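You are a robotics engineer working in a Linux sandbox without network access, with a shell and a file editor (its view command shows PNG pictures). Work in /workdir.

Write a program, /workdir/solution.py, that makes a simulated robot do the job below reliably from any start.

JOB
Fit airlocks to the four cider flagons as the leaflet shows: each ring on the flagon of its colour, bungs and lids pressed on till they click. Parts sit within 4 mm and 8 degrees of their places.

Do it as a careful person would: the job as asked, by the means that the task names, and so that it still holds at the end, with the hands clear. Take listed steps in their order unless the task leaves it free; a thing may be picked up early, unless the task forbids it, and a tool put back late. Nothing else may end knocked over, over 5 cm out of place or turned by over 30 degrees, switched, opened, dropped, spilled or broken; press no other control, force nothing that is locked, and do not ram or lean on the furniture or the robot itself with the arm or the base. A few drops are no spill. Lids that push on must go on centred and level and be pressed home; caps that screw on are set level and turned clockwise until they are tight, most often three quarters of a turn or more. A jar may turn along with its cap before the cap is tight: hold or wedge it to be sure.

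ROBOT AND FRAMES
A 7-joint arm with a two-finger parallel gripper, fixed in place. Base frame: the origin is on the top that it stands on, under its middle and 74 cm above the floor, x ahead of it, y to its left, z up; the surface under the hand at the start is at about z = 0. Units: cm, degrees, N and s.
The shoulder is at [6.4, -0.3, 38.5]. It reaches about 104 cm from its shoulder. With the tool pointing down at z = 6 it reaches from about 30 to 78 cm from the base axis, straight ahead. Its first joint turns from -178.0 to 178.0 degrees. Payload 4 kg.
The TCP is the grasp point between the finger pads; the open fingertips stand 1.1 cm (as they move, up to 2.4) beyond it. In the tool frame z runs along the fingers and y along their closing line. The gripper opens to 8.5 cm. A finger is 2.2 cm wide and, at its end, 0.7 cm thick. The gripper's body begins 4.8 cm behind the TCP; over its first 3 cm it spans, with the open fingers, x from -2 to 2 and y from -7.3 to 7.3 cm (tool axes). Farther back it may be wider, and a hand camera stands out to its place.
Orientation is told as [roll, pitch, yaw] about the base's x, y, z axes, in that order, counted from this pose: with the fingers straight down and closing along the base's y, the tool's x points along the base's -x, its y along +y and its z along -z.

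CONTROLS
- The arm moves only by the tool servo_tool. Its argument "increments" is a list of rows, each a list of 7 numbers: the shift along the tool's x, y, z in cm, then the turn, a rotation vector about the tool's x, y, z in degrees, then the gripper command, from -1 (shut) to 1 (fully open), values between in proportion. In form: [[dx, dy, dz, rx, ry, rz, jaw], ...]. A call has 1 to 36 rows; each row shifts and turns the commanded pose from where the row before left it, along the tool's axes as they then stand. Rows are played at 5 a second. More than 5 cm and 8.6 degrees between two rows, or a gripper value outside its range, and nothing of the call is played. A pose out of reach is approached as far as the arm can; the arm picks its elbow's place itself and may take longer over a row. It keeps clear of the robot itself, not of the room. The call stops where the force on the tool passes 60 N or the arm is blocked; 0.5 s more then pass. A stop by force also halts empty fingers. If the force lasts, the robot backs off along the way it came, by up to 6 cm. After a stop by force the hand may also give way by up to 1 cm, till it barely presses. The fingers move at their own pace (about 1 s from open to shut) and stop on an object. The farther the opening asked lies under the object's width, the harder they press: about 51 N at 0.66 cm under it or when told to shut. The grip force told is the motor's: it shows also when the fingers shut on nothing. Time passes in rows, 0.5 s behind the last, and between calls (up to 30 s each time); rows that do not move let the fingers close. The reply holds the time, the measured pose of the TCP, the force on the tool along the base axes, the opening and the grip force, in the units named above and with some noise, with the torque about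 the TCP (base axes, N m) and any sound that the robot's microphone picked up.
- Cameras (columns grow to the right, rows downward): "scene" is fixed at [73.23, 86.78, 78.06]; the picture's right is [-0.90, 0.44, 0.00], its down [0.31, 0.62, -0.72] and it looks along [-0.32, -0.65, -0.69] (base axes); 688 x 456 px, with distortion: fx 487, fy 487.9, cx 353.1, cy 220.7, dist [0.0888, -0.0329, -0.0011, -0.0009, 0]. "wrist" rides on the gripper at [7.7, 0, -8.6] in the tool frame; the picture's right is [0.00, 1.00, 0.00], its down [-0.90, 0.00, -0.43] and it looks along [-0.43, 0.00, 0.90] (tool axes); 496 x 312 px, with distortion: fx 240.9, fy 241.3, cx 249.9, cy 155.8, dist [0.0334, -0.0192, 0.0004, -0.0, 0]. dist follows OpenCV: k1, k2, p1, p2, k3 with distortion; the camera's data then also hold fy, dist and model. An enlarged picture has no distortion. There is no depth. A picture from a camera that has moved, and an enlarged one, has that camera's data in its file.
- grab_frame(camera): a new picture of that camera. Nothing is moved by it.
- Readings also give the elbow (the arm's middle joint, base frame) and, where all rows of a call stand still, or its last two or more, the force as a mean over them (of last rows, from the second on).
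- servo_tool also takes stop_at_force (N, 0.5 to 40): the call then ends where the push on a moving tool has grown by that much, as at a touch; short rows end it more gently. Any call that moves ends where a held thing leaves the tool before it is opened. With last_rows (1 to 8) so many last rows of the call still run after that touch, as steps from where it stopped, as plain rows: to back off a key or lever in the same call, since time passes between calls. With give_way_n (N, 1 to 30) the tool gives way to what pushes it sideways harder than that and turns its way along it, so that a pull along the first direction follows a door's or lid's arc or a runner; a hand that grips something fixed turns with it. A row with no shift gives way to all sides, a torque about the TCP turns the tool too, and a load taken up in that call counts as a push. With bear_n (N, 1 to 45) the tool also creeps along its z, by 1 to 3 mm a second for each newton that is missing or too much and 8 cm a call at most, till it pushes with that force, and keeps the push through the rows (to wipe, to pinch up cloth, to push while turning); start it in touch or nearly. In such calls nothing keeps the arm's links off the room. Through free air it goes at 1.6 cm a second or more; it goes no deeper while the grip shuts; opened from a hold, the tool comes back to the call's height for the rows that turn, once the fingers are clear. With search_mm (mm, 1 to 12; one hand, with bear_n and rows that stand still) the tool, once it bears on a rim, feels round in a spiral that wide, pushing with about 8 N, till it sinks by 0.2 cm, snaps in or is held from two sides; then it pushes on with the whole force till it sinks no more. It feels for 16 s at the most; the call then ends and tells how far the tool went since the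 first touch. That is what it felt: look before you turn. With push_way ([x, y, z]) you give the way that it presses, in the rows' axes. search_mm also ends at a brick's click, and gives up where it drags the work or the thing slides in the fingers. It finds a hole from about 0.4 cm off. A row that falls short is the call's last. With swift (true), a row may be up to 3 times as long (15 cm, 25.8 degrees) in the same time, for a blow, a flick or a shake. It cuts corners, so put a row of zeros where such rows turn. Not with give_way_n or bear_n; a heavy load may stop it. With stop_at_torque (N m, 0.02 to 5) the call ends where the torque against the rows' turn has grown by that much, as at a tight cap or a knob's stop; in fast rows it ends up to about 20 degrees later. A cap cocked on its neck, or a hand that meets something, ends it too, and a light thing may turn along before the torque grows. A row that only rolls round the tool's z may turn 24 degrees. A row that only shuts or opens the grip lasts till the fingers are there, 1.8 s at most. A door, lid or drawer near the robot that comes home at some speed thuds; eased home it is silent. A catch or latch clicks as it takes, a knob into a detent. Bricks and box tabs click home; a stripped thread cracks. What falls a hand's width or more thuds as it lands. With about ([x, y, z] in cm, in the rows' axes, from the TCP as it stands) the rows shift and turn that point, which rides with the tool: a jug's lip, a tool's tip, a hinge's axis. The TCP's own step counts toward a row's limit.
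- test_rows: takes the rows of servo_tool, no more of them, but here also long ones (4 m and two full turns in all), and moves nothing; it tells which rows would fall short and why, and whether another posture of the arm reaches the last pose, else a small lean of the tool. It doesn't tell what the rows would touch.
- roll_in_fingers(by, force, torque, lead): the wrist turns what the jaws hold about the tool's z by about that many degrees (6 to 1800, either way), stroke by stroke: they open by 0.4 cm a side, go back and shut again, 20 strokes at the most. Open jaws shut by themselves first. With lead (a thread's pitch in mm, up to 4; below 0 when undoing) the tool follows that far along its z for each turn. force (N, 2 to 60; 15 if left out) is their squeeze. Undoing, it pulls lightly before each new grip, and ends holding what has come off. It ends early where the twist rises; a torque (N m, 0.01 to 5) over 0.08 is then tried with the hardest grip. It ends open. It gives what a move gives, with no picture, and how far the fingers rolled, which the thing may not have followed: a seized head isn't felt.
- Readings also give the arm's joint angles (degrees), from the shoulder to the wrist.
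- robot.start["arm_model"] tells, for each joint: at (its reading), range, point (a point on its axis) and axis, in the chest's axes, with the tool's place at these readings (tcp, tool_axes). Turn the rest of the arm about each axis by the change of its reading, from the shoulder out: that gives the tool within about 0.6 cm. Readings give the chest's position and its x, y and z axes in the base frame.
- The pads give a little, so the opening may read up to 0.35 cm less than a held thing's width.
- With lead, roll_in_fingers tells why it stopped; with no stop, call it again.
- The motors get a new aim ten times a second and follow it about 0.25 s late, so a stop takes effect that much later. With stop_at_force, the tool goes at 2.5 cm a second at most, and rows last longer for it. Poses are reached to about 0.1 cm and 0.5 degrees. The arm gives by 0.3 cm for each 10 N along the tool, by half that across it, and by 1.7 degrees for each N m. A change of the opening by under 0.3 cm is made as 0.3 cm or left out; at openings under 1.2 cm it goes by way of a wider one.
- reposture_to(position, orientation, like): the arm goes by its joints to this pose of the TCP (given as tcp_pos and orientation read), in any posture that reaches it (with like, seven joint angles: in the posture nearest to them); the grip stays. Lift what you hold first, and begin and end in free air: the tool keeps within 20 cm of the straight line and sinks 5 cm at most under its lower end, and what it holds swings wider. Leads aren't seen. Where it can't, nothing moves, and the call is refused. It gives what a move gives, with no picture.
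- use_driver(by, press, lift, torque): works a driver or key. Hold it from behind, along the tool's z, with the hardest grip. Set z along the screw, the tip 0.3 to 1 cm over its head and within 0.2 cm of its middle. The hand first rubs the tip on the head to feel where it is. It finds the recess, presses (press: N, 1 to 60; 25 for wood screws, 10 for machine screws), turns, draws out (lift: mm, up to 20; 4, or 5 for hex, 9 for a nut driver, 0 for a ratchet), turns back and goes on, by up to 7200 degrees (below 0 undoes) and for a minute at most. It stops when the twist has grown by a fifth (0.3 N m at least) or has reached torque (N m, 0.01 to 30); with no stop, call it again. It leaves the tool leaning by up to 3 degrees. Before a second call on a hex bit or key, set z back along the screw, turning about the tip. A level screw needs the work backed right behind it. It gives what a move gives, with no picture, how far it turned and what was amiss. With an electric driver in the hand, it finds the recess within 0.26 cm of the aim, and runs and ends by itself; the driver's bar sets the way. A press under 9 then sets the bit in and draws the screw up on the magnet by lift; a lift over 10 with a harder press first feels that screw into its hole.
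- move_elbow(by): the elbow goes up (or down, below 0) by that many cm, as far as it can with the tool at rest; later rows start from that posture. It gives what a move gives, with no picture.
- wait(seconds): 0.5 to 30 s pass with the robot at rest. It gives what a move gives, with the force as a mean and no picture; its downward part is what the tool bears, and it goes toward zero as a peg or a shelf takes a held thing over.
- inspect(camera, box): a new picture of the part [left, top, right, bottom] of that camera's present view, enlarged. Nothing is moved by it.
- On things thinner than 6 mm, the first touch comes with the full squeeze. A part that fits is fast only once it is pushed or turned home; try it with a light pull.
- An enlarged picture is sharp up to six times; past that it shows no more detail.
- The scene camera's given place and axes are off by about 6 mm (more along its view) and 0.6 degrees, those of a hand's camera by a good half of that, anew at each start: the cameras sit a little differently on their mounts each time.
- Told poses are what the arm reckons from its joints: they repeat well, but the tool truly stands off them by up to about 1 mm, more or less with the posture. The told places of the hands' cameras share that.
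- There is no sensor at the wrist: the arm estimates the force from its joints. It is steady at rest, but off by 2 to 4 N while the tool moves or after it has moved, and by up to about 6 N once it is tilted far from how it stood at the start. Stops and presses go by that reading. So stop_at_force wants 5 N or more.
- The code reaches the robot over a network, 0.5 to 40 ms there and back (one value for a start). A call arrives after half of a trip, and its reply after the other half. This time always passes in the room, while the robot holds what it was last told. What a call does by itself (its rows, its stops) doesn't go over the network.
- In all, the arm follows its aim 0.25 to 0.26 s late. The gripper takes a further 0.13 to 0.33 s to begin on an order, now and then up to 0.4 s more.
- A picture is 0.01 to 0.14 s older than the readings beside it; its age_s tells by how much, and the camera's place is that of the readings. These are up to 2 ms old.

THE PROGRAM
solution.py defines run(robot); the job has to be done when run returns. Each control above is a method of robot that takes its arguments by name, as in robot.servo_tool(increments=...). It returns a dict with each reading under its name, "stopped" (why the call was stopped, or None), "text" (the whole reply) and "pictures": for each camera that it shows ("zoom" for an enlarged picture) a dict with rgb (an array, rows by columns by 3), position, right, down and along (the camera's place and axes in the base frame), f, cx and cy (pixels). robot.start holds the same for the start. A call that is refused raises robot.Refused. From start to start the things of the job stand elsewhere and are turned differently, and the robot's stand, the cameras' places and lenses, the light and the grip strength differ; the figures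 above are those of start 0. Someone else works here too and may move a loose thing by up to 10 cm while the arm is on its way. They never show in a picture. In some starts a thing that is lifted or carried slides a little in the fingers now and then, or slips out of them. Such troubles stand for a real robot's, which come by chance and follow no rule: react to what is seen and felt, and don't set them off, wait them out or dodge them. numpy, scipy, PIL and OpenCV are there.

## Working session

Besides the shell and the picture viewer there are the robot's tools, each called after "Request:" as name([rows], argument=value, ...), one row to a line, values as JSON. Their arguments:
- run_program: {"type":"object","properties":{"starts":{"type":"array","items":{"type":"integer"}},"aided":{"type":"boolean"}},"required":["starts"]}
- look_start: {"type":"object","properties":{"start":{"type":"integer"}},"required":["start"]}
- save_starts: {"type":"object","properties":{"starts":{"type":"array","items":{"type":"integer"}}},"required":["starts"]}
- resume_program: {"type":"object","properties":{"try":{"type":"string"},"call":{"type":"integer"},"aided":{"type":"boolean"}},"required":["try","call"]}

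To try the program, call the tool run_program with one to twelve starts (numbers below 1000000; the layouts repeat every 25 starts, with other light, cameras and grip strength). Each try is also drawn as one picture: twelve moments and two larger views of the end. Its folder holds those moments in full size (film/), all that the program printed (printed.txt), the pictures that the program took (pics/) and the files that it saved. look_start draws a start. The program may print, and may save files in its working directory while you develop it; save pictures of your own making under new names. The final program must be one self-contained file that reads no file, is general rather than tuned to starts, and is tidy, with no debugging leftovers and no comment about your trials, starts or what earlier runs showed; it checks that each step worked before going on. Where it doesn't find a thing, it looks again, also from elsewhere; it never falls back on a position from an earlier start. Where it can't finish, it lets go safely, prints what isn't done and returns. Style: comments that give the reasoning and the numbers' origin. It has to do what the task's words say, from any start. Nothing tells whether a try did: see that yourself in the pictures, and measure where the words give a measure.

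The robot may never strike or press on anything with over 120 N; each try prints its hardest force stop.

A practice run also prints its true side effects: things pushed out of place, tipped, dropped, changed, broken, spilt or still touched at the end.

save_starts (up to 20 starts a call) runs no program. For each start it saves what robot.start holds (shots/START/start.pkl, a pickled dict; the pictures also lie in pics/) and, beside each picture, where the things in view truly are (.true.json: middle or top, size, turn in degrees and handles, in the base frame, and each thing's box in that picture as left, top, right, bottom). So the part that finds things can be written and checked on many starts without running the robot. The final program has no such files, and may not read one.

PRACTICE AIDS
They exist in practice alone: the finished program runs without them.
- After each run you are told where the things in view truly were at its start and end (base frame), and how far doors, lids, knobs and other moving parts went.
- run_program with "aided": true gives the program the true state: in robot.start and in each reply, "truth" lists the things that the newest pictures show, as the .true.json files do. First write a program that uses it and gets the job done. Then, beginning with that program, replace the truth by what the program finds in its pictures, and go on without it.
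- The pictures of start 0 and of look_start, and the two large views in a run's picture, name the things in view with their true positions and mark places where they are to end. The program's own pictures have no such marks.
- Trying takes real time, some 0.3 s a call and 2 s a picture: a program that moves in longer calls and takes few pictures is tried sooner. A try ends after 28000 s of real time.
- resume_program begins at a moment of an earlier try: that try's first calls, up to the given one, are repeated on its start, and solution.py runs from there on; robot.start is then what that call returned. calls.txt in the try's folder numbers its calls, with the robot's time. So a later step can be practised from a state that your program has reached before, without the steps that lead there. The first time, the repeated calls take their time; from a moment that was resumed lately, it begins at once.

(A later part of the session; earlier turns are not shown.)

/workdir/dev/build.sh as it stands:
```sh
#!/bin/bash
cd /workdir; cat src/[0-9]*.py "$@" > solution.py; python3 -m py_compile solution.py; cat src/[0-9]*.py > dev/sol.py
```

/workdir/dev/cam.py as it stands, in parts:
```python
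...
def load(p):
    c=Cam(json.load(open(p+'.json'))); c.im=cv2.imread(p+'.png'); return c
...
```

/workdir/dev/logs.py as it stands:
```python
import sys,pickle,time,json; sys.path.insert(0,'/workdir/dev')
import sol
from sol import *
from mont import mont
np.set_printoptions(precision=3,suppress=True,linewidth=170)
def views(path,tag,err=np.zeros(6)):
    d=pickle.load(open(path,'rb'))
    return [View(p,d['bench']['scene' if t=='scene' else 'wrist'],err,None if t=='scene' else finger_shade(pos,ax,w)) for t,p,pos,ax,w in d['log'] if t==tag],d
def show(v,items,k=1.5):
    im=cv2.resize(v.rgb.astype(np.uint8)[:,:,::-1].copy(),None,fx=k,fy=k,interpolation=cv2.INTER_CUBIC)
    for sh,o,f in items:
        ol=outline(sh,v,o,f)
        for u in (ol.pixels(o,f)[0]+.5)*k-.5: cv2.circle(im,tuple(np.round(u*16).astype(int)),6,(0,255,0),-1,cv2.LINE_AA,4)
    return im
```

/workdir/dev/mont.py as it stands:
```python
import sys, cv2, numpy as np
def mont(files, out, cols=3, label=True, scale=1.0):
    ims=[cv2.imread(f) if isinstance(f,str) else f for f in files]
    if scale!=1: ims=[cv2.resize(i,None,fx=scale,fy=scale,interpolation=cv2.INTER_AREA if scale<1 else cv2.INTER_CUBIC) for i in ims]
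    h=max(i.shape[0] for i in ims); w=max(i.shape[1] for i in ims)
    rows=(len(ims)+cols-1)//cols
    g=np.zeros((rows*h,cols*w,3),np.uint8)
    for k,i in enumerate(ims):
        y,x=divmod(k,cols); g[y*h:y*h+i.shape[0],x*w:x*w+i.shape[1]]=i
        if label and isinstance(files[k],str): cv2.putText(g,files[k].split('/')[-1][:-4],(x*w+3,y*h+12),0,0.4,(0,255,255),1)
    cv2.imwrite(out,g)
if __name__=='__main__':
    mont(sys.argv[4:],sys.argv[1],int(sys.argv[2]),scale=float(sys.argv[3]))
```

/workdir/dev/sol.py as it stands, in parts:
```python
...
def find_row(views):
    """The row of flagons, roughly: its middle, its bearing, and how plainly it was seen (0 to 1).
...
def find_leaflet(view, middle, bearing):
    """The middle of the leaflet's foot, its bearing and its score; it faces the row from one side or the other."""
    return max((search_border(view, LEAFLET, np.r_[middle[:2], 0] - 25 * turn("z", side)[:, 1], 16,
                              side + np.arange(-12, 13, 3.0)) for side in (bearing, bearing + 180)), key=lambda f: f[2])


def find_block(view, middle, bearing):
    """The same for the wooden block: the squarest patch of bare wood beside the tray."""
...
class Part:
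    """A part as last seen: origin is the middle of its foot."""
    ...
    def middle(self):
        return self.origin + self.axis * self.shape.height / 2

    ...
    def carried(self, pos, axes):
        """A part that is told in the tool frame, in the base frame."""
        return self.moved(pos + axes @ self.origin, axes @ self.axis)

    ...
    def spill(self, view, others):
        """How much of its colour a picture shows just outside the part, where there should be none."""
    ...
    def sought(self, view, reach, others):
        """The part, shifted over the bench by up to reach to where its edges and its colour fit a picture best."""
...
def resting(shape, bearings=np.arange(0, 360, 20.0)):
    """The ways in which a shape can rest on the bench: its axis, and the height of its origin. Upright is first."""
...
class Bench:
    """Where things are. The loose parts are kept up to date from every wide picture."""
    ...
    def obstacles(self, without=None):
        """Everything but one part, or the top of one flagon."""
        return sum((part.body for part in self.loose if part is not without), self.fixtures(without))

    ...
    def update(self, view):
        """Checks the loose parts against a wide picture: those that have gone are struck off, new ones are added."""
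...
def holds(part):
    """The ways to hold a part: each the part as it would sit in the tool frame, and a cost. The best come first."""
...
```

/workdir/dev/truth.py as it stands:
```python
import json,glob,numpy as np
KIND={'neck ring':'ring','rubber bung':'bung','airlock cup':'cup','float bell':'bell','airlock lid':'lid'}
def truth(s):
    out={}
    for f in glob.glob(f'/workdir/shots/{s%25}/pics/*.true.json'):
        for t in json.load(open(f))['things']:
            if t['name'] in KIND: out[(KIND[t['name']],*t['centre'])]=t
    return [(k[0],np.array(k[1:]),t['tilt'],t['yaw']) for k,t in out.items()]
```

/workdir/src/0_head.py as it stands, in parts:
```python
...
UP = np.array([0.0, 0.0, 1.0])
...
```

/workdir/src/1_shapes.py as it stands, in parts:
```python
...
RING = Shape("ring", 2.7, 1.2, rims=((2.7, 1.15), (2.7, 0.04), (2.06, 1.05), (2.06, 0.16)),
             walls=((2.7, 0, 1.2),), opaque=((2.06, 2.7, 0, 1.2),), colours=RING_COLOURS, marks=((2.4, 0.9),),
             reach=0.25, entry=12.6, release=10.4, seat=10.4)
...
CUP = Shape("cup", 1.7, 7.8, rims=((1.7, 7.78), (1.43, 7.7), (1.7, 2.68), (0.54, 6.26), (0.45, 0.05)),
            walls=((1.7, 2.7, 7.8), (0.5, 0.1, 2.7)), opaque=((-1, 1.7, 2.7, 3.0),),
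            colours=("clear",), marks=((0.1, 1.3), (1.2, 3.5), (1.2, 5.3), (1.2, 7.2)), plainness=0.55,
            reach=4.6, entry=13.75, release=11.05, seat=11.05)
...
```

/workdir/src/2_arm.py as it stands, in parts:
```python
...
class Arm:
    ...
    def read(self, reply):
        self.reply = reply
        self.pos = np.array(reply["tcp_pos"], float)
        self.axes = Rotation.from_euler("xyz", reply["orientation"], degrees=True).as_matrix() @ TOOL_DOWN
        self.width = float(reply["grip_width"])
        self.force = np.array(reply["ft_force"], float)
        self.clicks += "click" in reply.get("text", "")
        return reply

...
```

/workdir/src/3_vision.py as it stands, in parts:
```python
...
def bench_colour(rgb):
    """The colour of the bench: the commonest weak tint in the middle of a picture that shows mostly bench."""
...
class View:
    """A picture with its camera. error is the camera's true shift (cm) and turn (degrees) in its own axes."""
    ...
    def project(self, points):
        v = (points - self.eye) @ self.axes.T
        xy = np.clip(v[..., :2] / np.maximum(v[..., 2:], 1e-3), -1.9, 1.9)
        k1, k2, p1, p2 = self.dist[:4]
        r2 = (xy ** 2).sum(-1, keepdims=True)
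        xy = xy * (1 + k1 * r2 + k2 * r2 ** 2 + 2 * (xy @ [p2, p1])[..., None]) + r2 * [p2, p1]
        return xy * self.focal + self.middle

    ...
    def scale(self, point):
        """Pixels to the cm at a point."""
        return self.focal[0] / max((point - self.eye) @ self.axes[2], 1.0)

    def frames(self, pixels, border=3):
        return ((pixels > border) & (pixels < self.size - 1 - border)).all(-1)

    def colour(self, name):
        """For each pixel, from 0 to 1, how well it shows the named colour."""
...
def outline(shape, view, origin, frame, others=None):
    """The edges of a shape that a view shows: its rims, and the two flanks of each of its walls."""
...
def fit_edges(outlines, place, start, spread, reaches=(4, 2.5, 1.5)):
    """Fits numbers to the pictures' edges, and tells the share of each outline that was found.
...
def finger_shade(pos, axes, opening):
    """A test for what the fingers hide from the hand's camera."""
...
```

View /tmp/m.png

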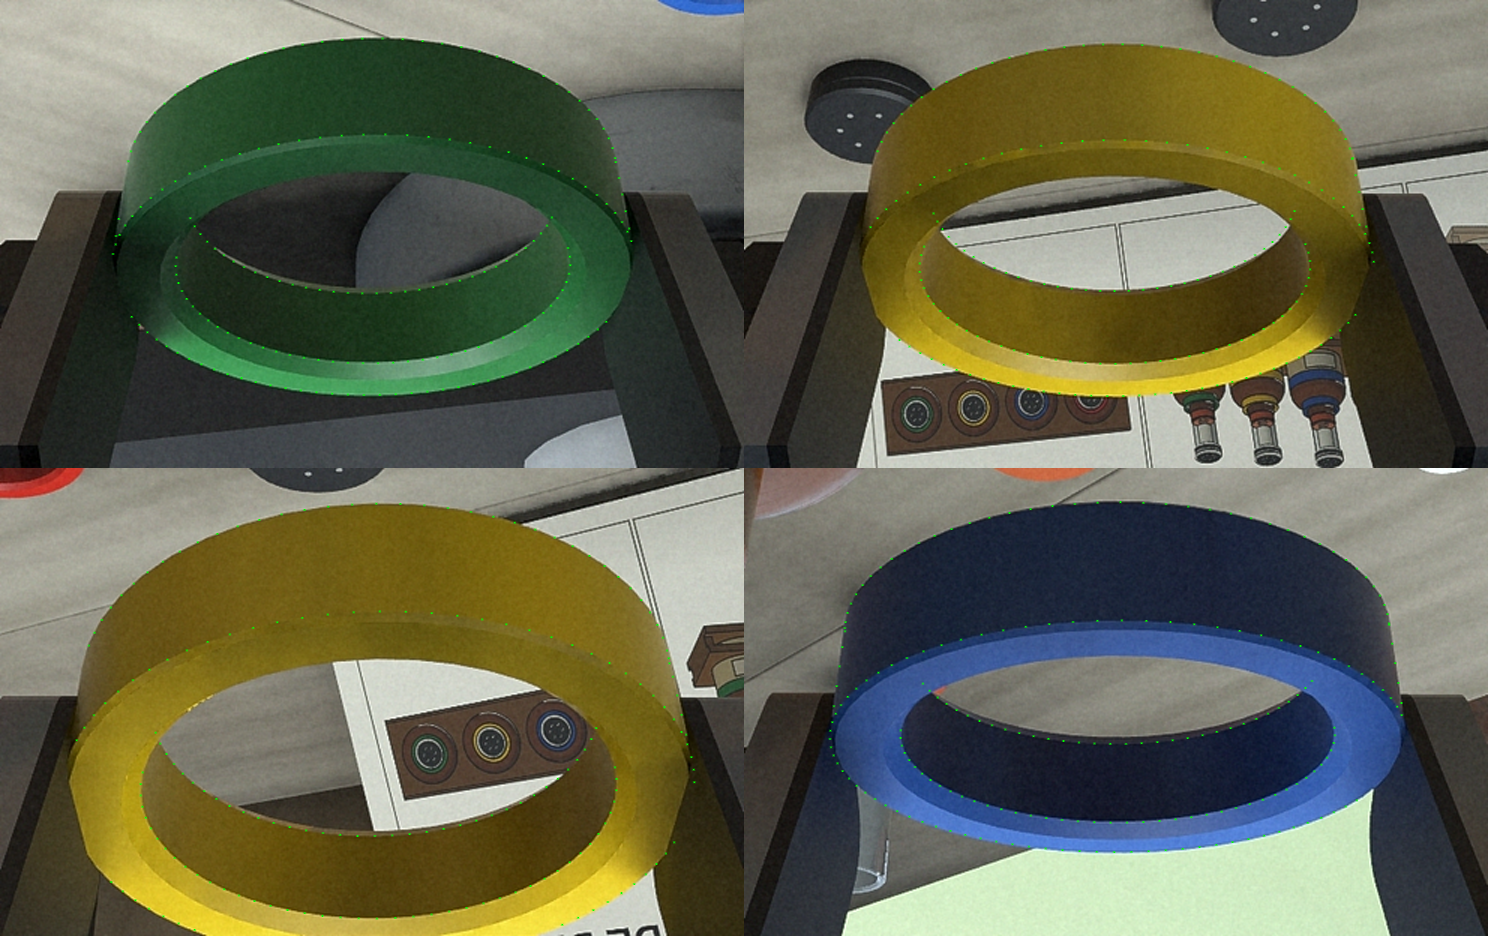

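```bash
cd /workdir && cat > /tmp/h2.py <<'E'
import sys; sys.path.insert(0,'/workdir/dev')
from logs import *
def get(i):
    t,p,pos,ax,w=d['log'][i-1]
    return View(p,d['bench']['wrist'],d['error'],finger_shade(pos,ax,w)),pos,ax,w
d=pickle.load(open('runs/009_start0/log.pkl','rb'))
ims=[]
R2=replace(RING,rims=((2.7,1.14),(2.7,.06),(2.06,1.03),(2.06,.17),(2.23,1.2)),opaque=((2.06,2.7,.17,1.03),(2.23,2.7,0,1.14),(2.23,2.64,0,1.2)))
for i,sh,sx in ((17,R2,-.38),(22,R2,-.38),(24,R2,-.38),(29,R2,-.5),(36,R2,.13)):
    v,pos,ax,w=get(i)
    held=min((h for h,c in holds(Part(sh,'',np.zeros(3),UP))),key=lambda h:abs(h.axis[0]-sx))
    part=held.carried(pos,ax); res=[]
    rng=np.random.default_rng(0)
    for k in range(60):
        def pose(x):
            R=Rotation.from_rotvec(x[3]*ax[:,1]+x[4]*ax[:,0],degrees=True).as_matrix()
            return part.middle+ax@x[:3]+R@(part.origin-part.middle),R@part.frame
        x=np.r_[rng.normal(size=4)*[.15,.05,.15,5],0]
        for rs in ((14,10,7),(5,3,2,2)):
            e=outline(sh,v,*pose(x))
            x,(s,)=fit_edges([e],lambda x:[pose(x)],x,[1,1,1,10,1],rs)
        res.append((s,x))
    res.sort(key=lambda r:-r[0])
    print(i,sh.name,w,[round(r[0],2) for r in res[:20:2]],res[0][1])
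    ims.append(show(v,[(sh,*pose(res[0][1]))]))
mont(ims[:4],'/tmp/m.png',2)
E
python3 /tmp/h2.py
```

```text
17 ring 5.37 [0.82, 0.8, 0.8, 0.8, 0.8, 0.8, 0.79, 0.79, 0.78, 0.51] [-0.123  0.01  -0.181  0.229  0.127]
22 ring 5.24 [0.74, 0.74, 0.74, 0.73, 0.73, 0.73, 0.73, 0.73, 0.73, 0.73] [-0.025 -0.107 -0.142  0.329  0.082]
24 ring 5.24 [0.67, 0.67, 0.67, 0.67, 0.67, 0.66, 0.44, 0.44, 0.44, 0.42] [-0.087 -0.1   -0.098 -3.136  0.5  ]
29 ring 5.37 [0.75, 0.73, 0.73, 0.72, 0.72, 0.52, 0.47, 0.44, 0.41, 0.39] [ 0.234  0.132 -0.04   0.337 -0.206]
36 ring 5.21 [0.94, 0.93, 0.93, 0.93, 0.93, 0.93, 0.93, 0.93, 0.93, 0.93] [ 0.179 -0.04   0.141  0.53  -0.582]
```

```bash
cd /workdir && cat dev/t_survey.py; python3 - <<'E'
import json,glob
for f in sorted(glob.glob('/workdir/shots/0/pics/*scene*.true.json')):
    d=json.load(open(f)); print(d.keys()); print(sorted({t['name'] for t in d['things']}))
E
cat runs/009_start0/printed.txt | tail -5; ls shots
```

```text
import sys; sys.path.insert(0,'/workdir/dev')
from logs import *
from truth import truth
cal=pickle.load(open('dev/cal.pkl','rb'))
for s in map(int,sys.argv[1:]):
    f=f'runs/006_start{s}/log.pkl'; t=time.time()
    v=views(f,'scene')[0][0]; o,b,sc=find_row([v]); L=find_leaflet(v,o,b); B=find_block(v,o,b)
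    bench=Bench(o,L[1],L[:2],B[:2])
    for fl,p in zip(bench.flagons,cal[s][1]): fl.place=p
    ws=views(f,'survey')[0]
    r=calibrate(ws+views(f,'first')[0]+views(f,'cal')[0][2:4],[(NECK,p) for p in cal[s][1]]); print(r[0])
    bench.leaflet=refine_border(ws,LEAFLET,*L[:2]); bench.block=refine_border(ws,BLOCK,*B[:2])
    print('start',s,round(B[2],2),read_bands(ws+views(f,'cal')[0],cal[s][1],None))
    for w in ws: bench.update(w)
    t1=time.time()
    marks=[(NECK,p) for p in cal[s][1]]+[(p.shape,p.origin) for p in bench.loose if p.axis[2]>.9 and p.shape is not CUP]
    r=calibrate(ws+views(f,'first')[0],marks); print(r[0],round(t1-t,1),round(time.time()-t1,1))
    T=truth(s)
    for sh in PARTS:
        out=[]
        for p in bench.loose:
            if p.shape is sh:
                d=min([np.linalg.norm(c-p.middle) for k,c,_,_ in T if k==sh.name]+[99])
                out.append(f"{p.colour[0]}{p.middle[:2].round().astype(int)} z{p.axis[2]:.0f} s{p.score:.2f} d{d:.1f}")
        print('  ',sh.name,len(out),' | '.join(out))
dict_keys(['time_s', 'things'])
['airlock cup', 'airlock lid', 'float bell', 'neck ring', 'rubber bung']
CRASH
0
1
10
11
12
2
3
4
5
6
7
8
9
```

```bash
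cd /workdir && cat > dev/replay.py <<'E'
import sys; sys.path.insert(0,'/workdir/dev')
from logs import *
from truth import truth
def setup(run,s):
    d=pickle.load(open(f'runs/{run}_start{s}/log.pkl','rb'))
    st=pickle.load(open(f'shots/{s%25}/start.pkl','rb')); v=View(st['pictures']['scene'],bench_colour(st['pictures']['scene']['rgb']))
    o,b,sc=find_row([v]); L=find_leaflet(v,o,b); B=find_block(v,o,b)
    bench=Bench(o,L[1],L[:2],B[:2])
    for fl,p in zip(bench.flagons,d['necks']): fl.place=p
    vs=[(t,View(p,d['bench']['wrist'],d['error'],finger_shade(pos,ax,w))) for t,p,pos,ax,w in d['log']]
    return d,bench,vs
if __name__=='__main__':
    d,bench,vs=setup(sys.argv[1],int(sys.argv[2]))
    print([(k,c,t,y) for k,c,t,y in truth(int(sys.argv[2])) if t>5])
    for i,(t,v) in enumerate(vs,1):
        if 'dist' not in v.picture: continue
        before=list(bench.loose); bench.update(v)
        gone=[p for p in before if p not in bench.loose]; new=[p for p in bench.loose if p not in before]
        f=lambda p:f"{p} {p.middle[:2].round().astype(int)} z{p.axis[2]:.0f} s{p.score:.2f}"
        if gone or (new and i>14) or any(p.axis[2]<.9 for p in new): print(i,t,'GONE',[f(p)+f" now {p.sought(v,.8,bench.obstacles(p)).score:.2f} px{v.project(p.middle).round()}" for p in gone],'NEW',[f(p) for p in new if i>14 or p.axis[2]<.9])
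E
python3 dev/replay.py 009 0; python3 dev/replay.py 009 4
```

```text
[('cup', array([74.7, 42.6,  1.7]), 90, -24.0)]
5 look_from GONE ['bung [36 26] z1 s0.78 now 1.04 px[361. 137.]'] NEW []
20 pick GONE ['bung [55 46] z1 s0.99 now 0.00 px[359.  47.]', 'cup [57 52] z1 s1.21 now 0.00 px[359.  47.]'] NEW []
27 pick GONE ['red ring [ 37 -17] z1 s0.83 now 0.00 px[359.  47.]', 'bung [57  5] z1 s1.01 now 0.00 px[141.  47.]', 'lid [ 29 -22] z1 s0.92 now 0.00 px[359.  47.]', 'bell [45 -3] z1 s1.06 now 0.00 px[141.  47.]', 'lid [54 -3] z1 s1.01 now 0.00 px[141.  47.]', 'cup [64  2] z1 s0.83 now 0.00 px[141.  47.]', 'lid [ 46 -14] z1 s0.94 now 0.00 px[359.  47.]', 'cup [63 15] z1 s1.15 now 0.00 px[141.  47.]'] NEW []
32 look_from GONE ['green ring [ 15 -19] z1 s0.95 now 0.03 px[161.  63.]'] NEW []
33 look_from GONE ['yellow ring [33 14] z1 s1.05 now 0.04 px[398.  80.]', 'blue ring [18 -4] z1 s1.05 now 0.04 px[238. 135.]'] NEW ['red ring [ 37 -17] z1 s1.06', 'lid [ 29 -22] z1 s1.01', 'bell [48 -4] z0 s0.90']
34 pick GONE ['bell [21 26] z1 s0.74 now 0.01 px[141.  47.]'] NEW ['lid [ 46 -14] z1 s1.02']
45 pick GONE [] NEW ['bung [55 46] z1 s1.00', 'cup [57 52] z1 s0.78']
62 look_from GONE ['red ring [ 37 -17] z1 s1.03 now 0.06 px[301. 265.]'] NEW []
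63 look_from GONE ['bung [49 33] z1 s1.00 now 0.02 px[449. 218.]', 'bung [36 26] z1 s1.02 now 0.03 px[375. 124.]'] NEW []
65 look_from GONE ['bung [55 46] z1 s0.96 now 0.03 px[237.  36.]'] NEW []
66 look_from GONE [] NEW ['cup [75 43] z0 s0.67']
68 look_from GONE ['bell [48 -4] z0 s0.90 now 0.08 px[299. 242.]'] NEW ['cup [63 15] z1 s1.02', 'bung [57  5] z1 s1.00', 'cup [64  2] z1 s0.89', 'bell [45 -3] z1 s0.89']
69 pick GONE ['cup [75 43] z0 s0.59 now 0.00 px[141.  47.]'] NEW ['lid [54 -3] z1 s0.94']
88 pick GONE ['lid [ 29 -22] z1 s1.02 now 0.00 px[359.  47.]'] NEW []
[]
16 pick GONE ['bung [38 37] z1 s1.01 now 0.00 px[378.  24.]', 'bung [51 54] z1 s1.02 now 0.00 px[359.  47.]', 'bell [42 43] z1 s0.98 now 0.00 px[359.  47.]', 'bung [63 63] z1 s1.01 now 0.00 px[359.  47.]'] NEW []
21 pick GONE ['cup [84 29] z1 s0.94 now 0.00 px[141.  47.]'] NEW []
26 pick GONE ['bell [66 11] z1 s1.08 now 0.00 px[141.  47.]', 'green ring [44  1] z1 s0.93 now 0.02 px[125.  83.]'] NEW []
31 pick GONE ['bung [60 48] z1 s1.00 now 0.00 px[359.  47.]', 'cup [69 54] z1 s0.67 now 0.00 px[359.  47.]'] NEW []
36 look_from GONE ['bell [60 12] z1 s0.90 now 0.00 px[359.  47.]', 'yellow ring [50  9] z1 s1.08 now 0.00 px[359.  47.]', 'cup [69 30] z1 s1.10 now 0.00 px[359.  47.]', 'lid [56  1] z1 s0.89 now 0.00 px[359.  47.]', 'red ring [29 30] z1 s1.02 now 0.00 px[141.  47.]', 'cup [64 20] z1 s1.09 now 0.00 px[359.  47.]', 'lid [43 33] z1 s0.96 now 0.00 px[141.  47.]'] NEW []
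37 look_from GONE [] NEW ['lid [43 33] z1 s1.03', 'bung [38 37] z1 s0.98']
38 pick GONE ['lid [22 -6] z1 s0.96 now 0.00 px[141.  47.]'] NEW []
46 look_from GONE ['lid [43 33] z1 s1.03 now 0.00 px[141.  47.]', 'bung [38 37] z1 s1.02 now 0.00 px[141.  47.]'] NEW ['lid [22 -6] z1 s0.96']
48 look_from GONE [] NEW ['lid [43 33] z1 s0.94']
49 look_from GONE [] NEW ['bung [60 48] z1 s1.01', 'bell [42 43] z1 s0.90']
50 pick GONE [] NEW ['cup [70 54] z1 s0.69']
```

```bash
cd /workdir && python3 - <<'E'
import re
p='src/3_vision.py'; s=open(p).read()
s=s.replace("""        xy = np.clip(v[..., :2] / np.maximum(v[..., 2:], 1e-3), -1.9, 1.9)
        k1, k2, p1, p2 = self.dist[:4]
        r2 = (xy ** 2).sum(-1, keepdims=True)
""","""        xy = np.clip(v[..., :2] / np.maximum(v[..., 2:], 1e-3), -3, 3)
        k1, k2, p1, p2 = self.dist[:4]
        r2 = np.minimum((xy ** 2).sum(-1, keepdims=True), 2.0)  # past the picture's corners the formula folds back
""")
open(p,'w').write(s)
p='src/2_arm.py'; s=open(p).read()
s=s.replace('''self.clicks += "click" in reply.get("text", "")''','''self.clicks += any(line.startswith("heard") and ("snap" in line or "click" in line)
                           for line in reply.get("text", "").splitlines())''')
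open(p,'w').write(s)
E
dev/build.sh dev/hooks.py; cat > /tmp/l.py <<'E'
import sys; sys.path.insert(0,'/workdir/dev')
from replay import *
ims=[]
def crop(v,c,txt):
    u=v.project(c)
    if not v.frames(u,10): return
    M=np.array([[4,0,120-4*u[0]],[0,4,120-4*u[1]]]); 
    a=cv2.warpAffine(v.rgb[:,:,::-1].astype(np.uint8),M,(240,240),flags=cv2.INTER_CUBIC); b=cv2.cvtColor(cv2.warpAffine(np.uint8(255*v.colour('clear')),M,(240,240)),cv2.COLOR_GRAY2BGR)
    cv2.putText(a,txt,(3,14),0,.45,(0,255,255),1); ims.append(np.vstack([a,b]))
cal=pickle.load(open('dev/cal.pkl','rb'))
d,bench,vs=setup('009',0)
sets=[(0,[v for t,v in vs if 'dist' in v.picture])]+[(s,views(f'runs/006_start{s}/log.pkl','survey',cal[s][0])[0]) for s in (1,2,5,7,9,11)]
for s,vv in sets:
    for k,c,t,y in truth(s):
        if t>5:
            for i,v in enumerate(vv):
                if v.frames(v.project(c),10) and v.scale(c)>4.5:
                    best=max((Part(CUP,'clear',c-3.9*a,a).sought(v,.8,None) for a,h in resting(CUP) if abs(a[2])<.1),key=lambda p:p.score)
                    crop(v,c,f's{s} {i} {best.score:.2f} {np.linalg.norm(best.middle-c):.1f} sp{best.spill(v,None):.2f}')
mont(ims[:14],'/tmp/m.png',7)
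E
python3 /tmp/l.py
```

```text
Traceback (most recent call last):
  File "/tmp/l.py", line 12, in <module>
    sets=[(0,[v for t,v in vs if 'dist' in v.picture])]+[(s,views(f'runs/006_start{s}/log.pkl','survey',cal[s][0])[0]) for s in (1,2,5,7,9,11)]
                                                                                                        ~~~^^^
KeyError: 9
```

View /tmp/m.png

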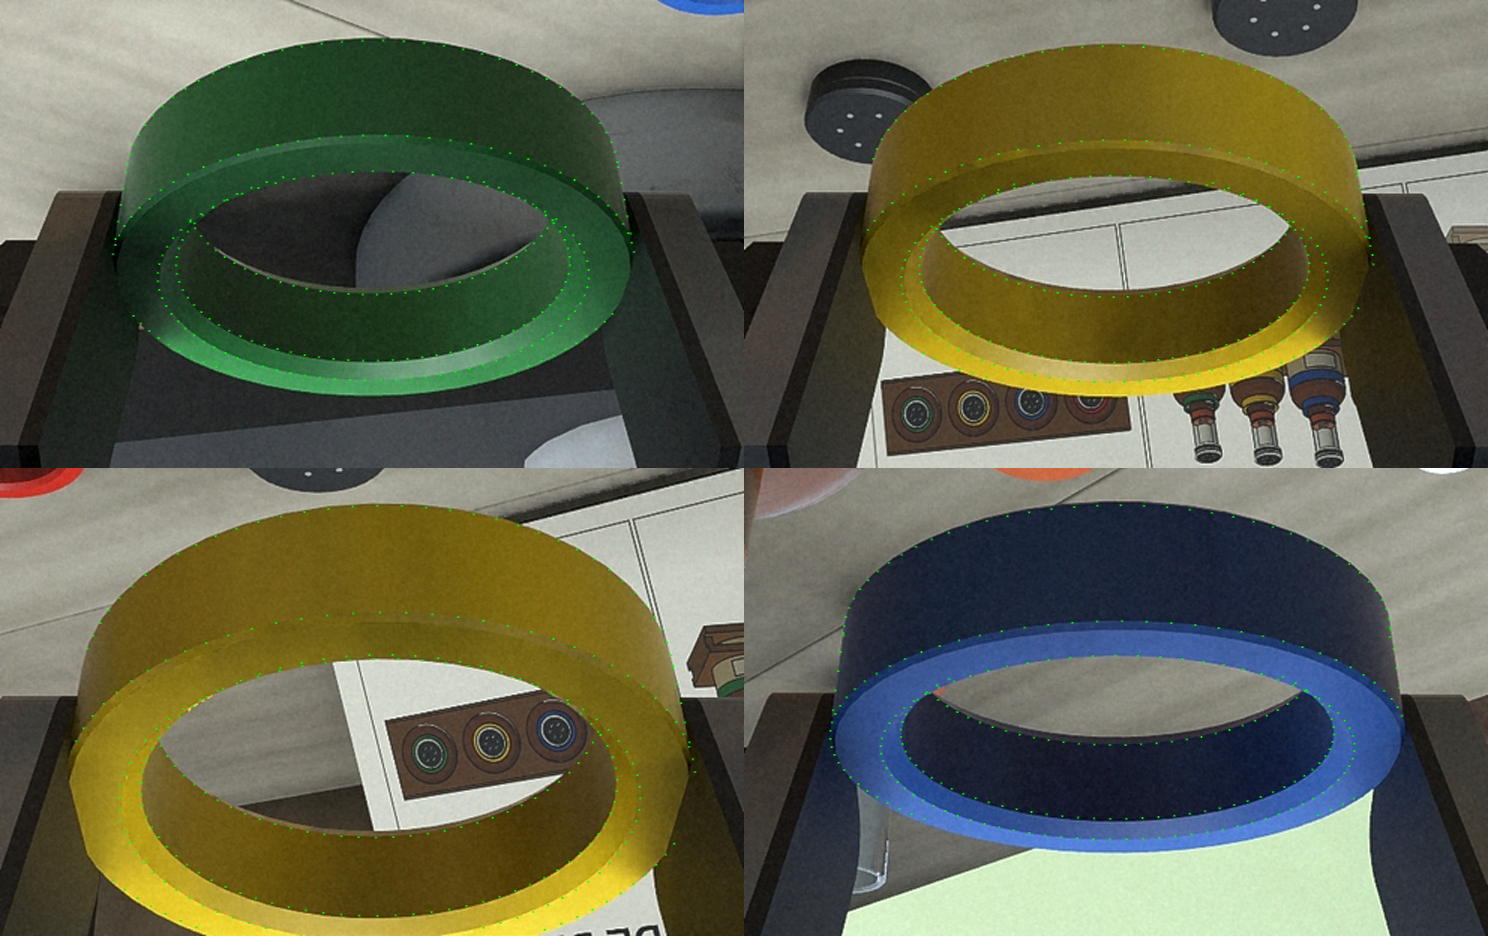

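```bash
cd /workdir && sed -i 's/(1,2,5,7,9,11)/(1,2,5,7,11)/' /tmp/l.py && python3 /tmp/l.py && echo ok
```

```text
ok
```

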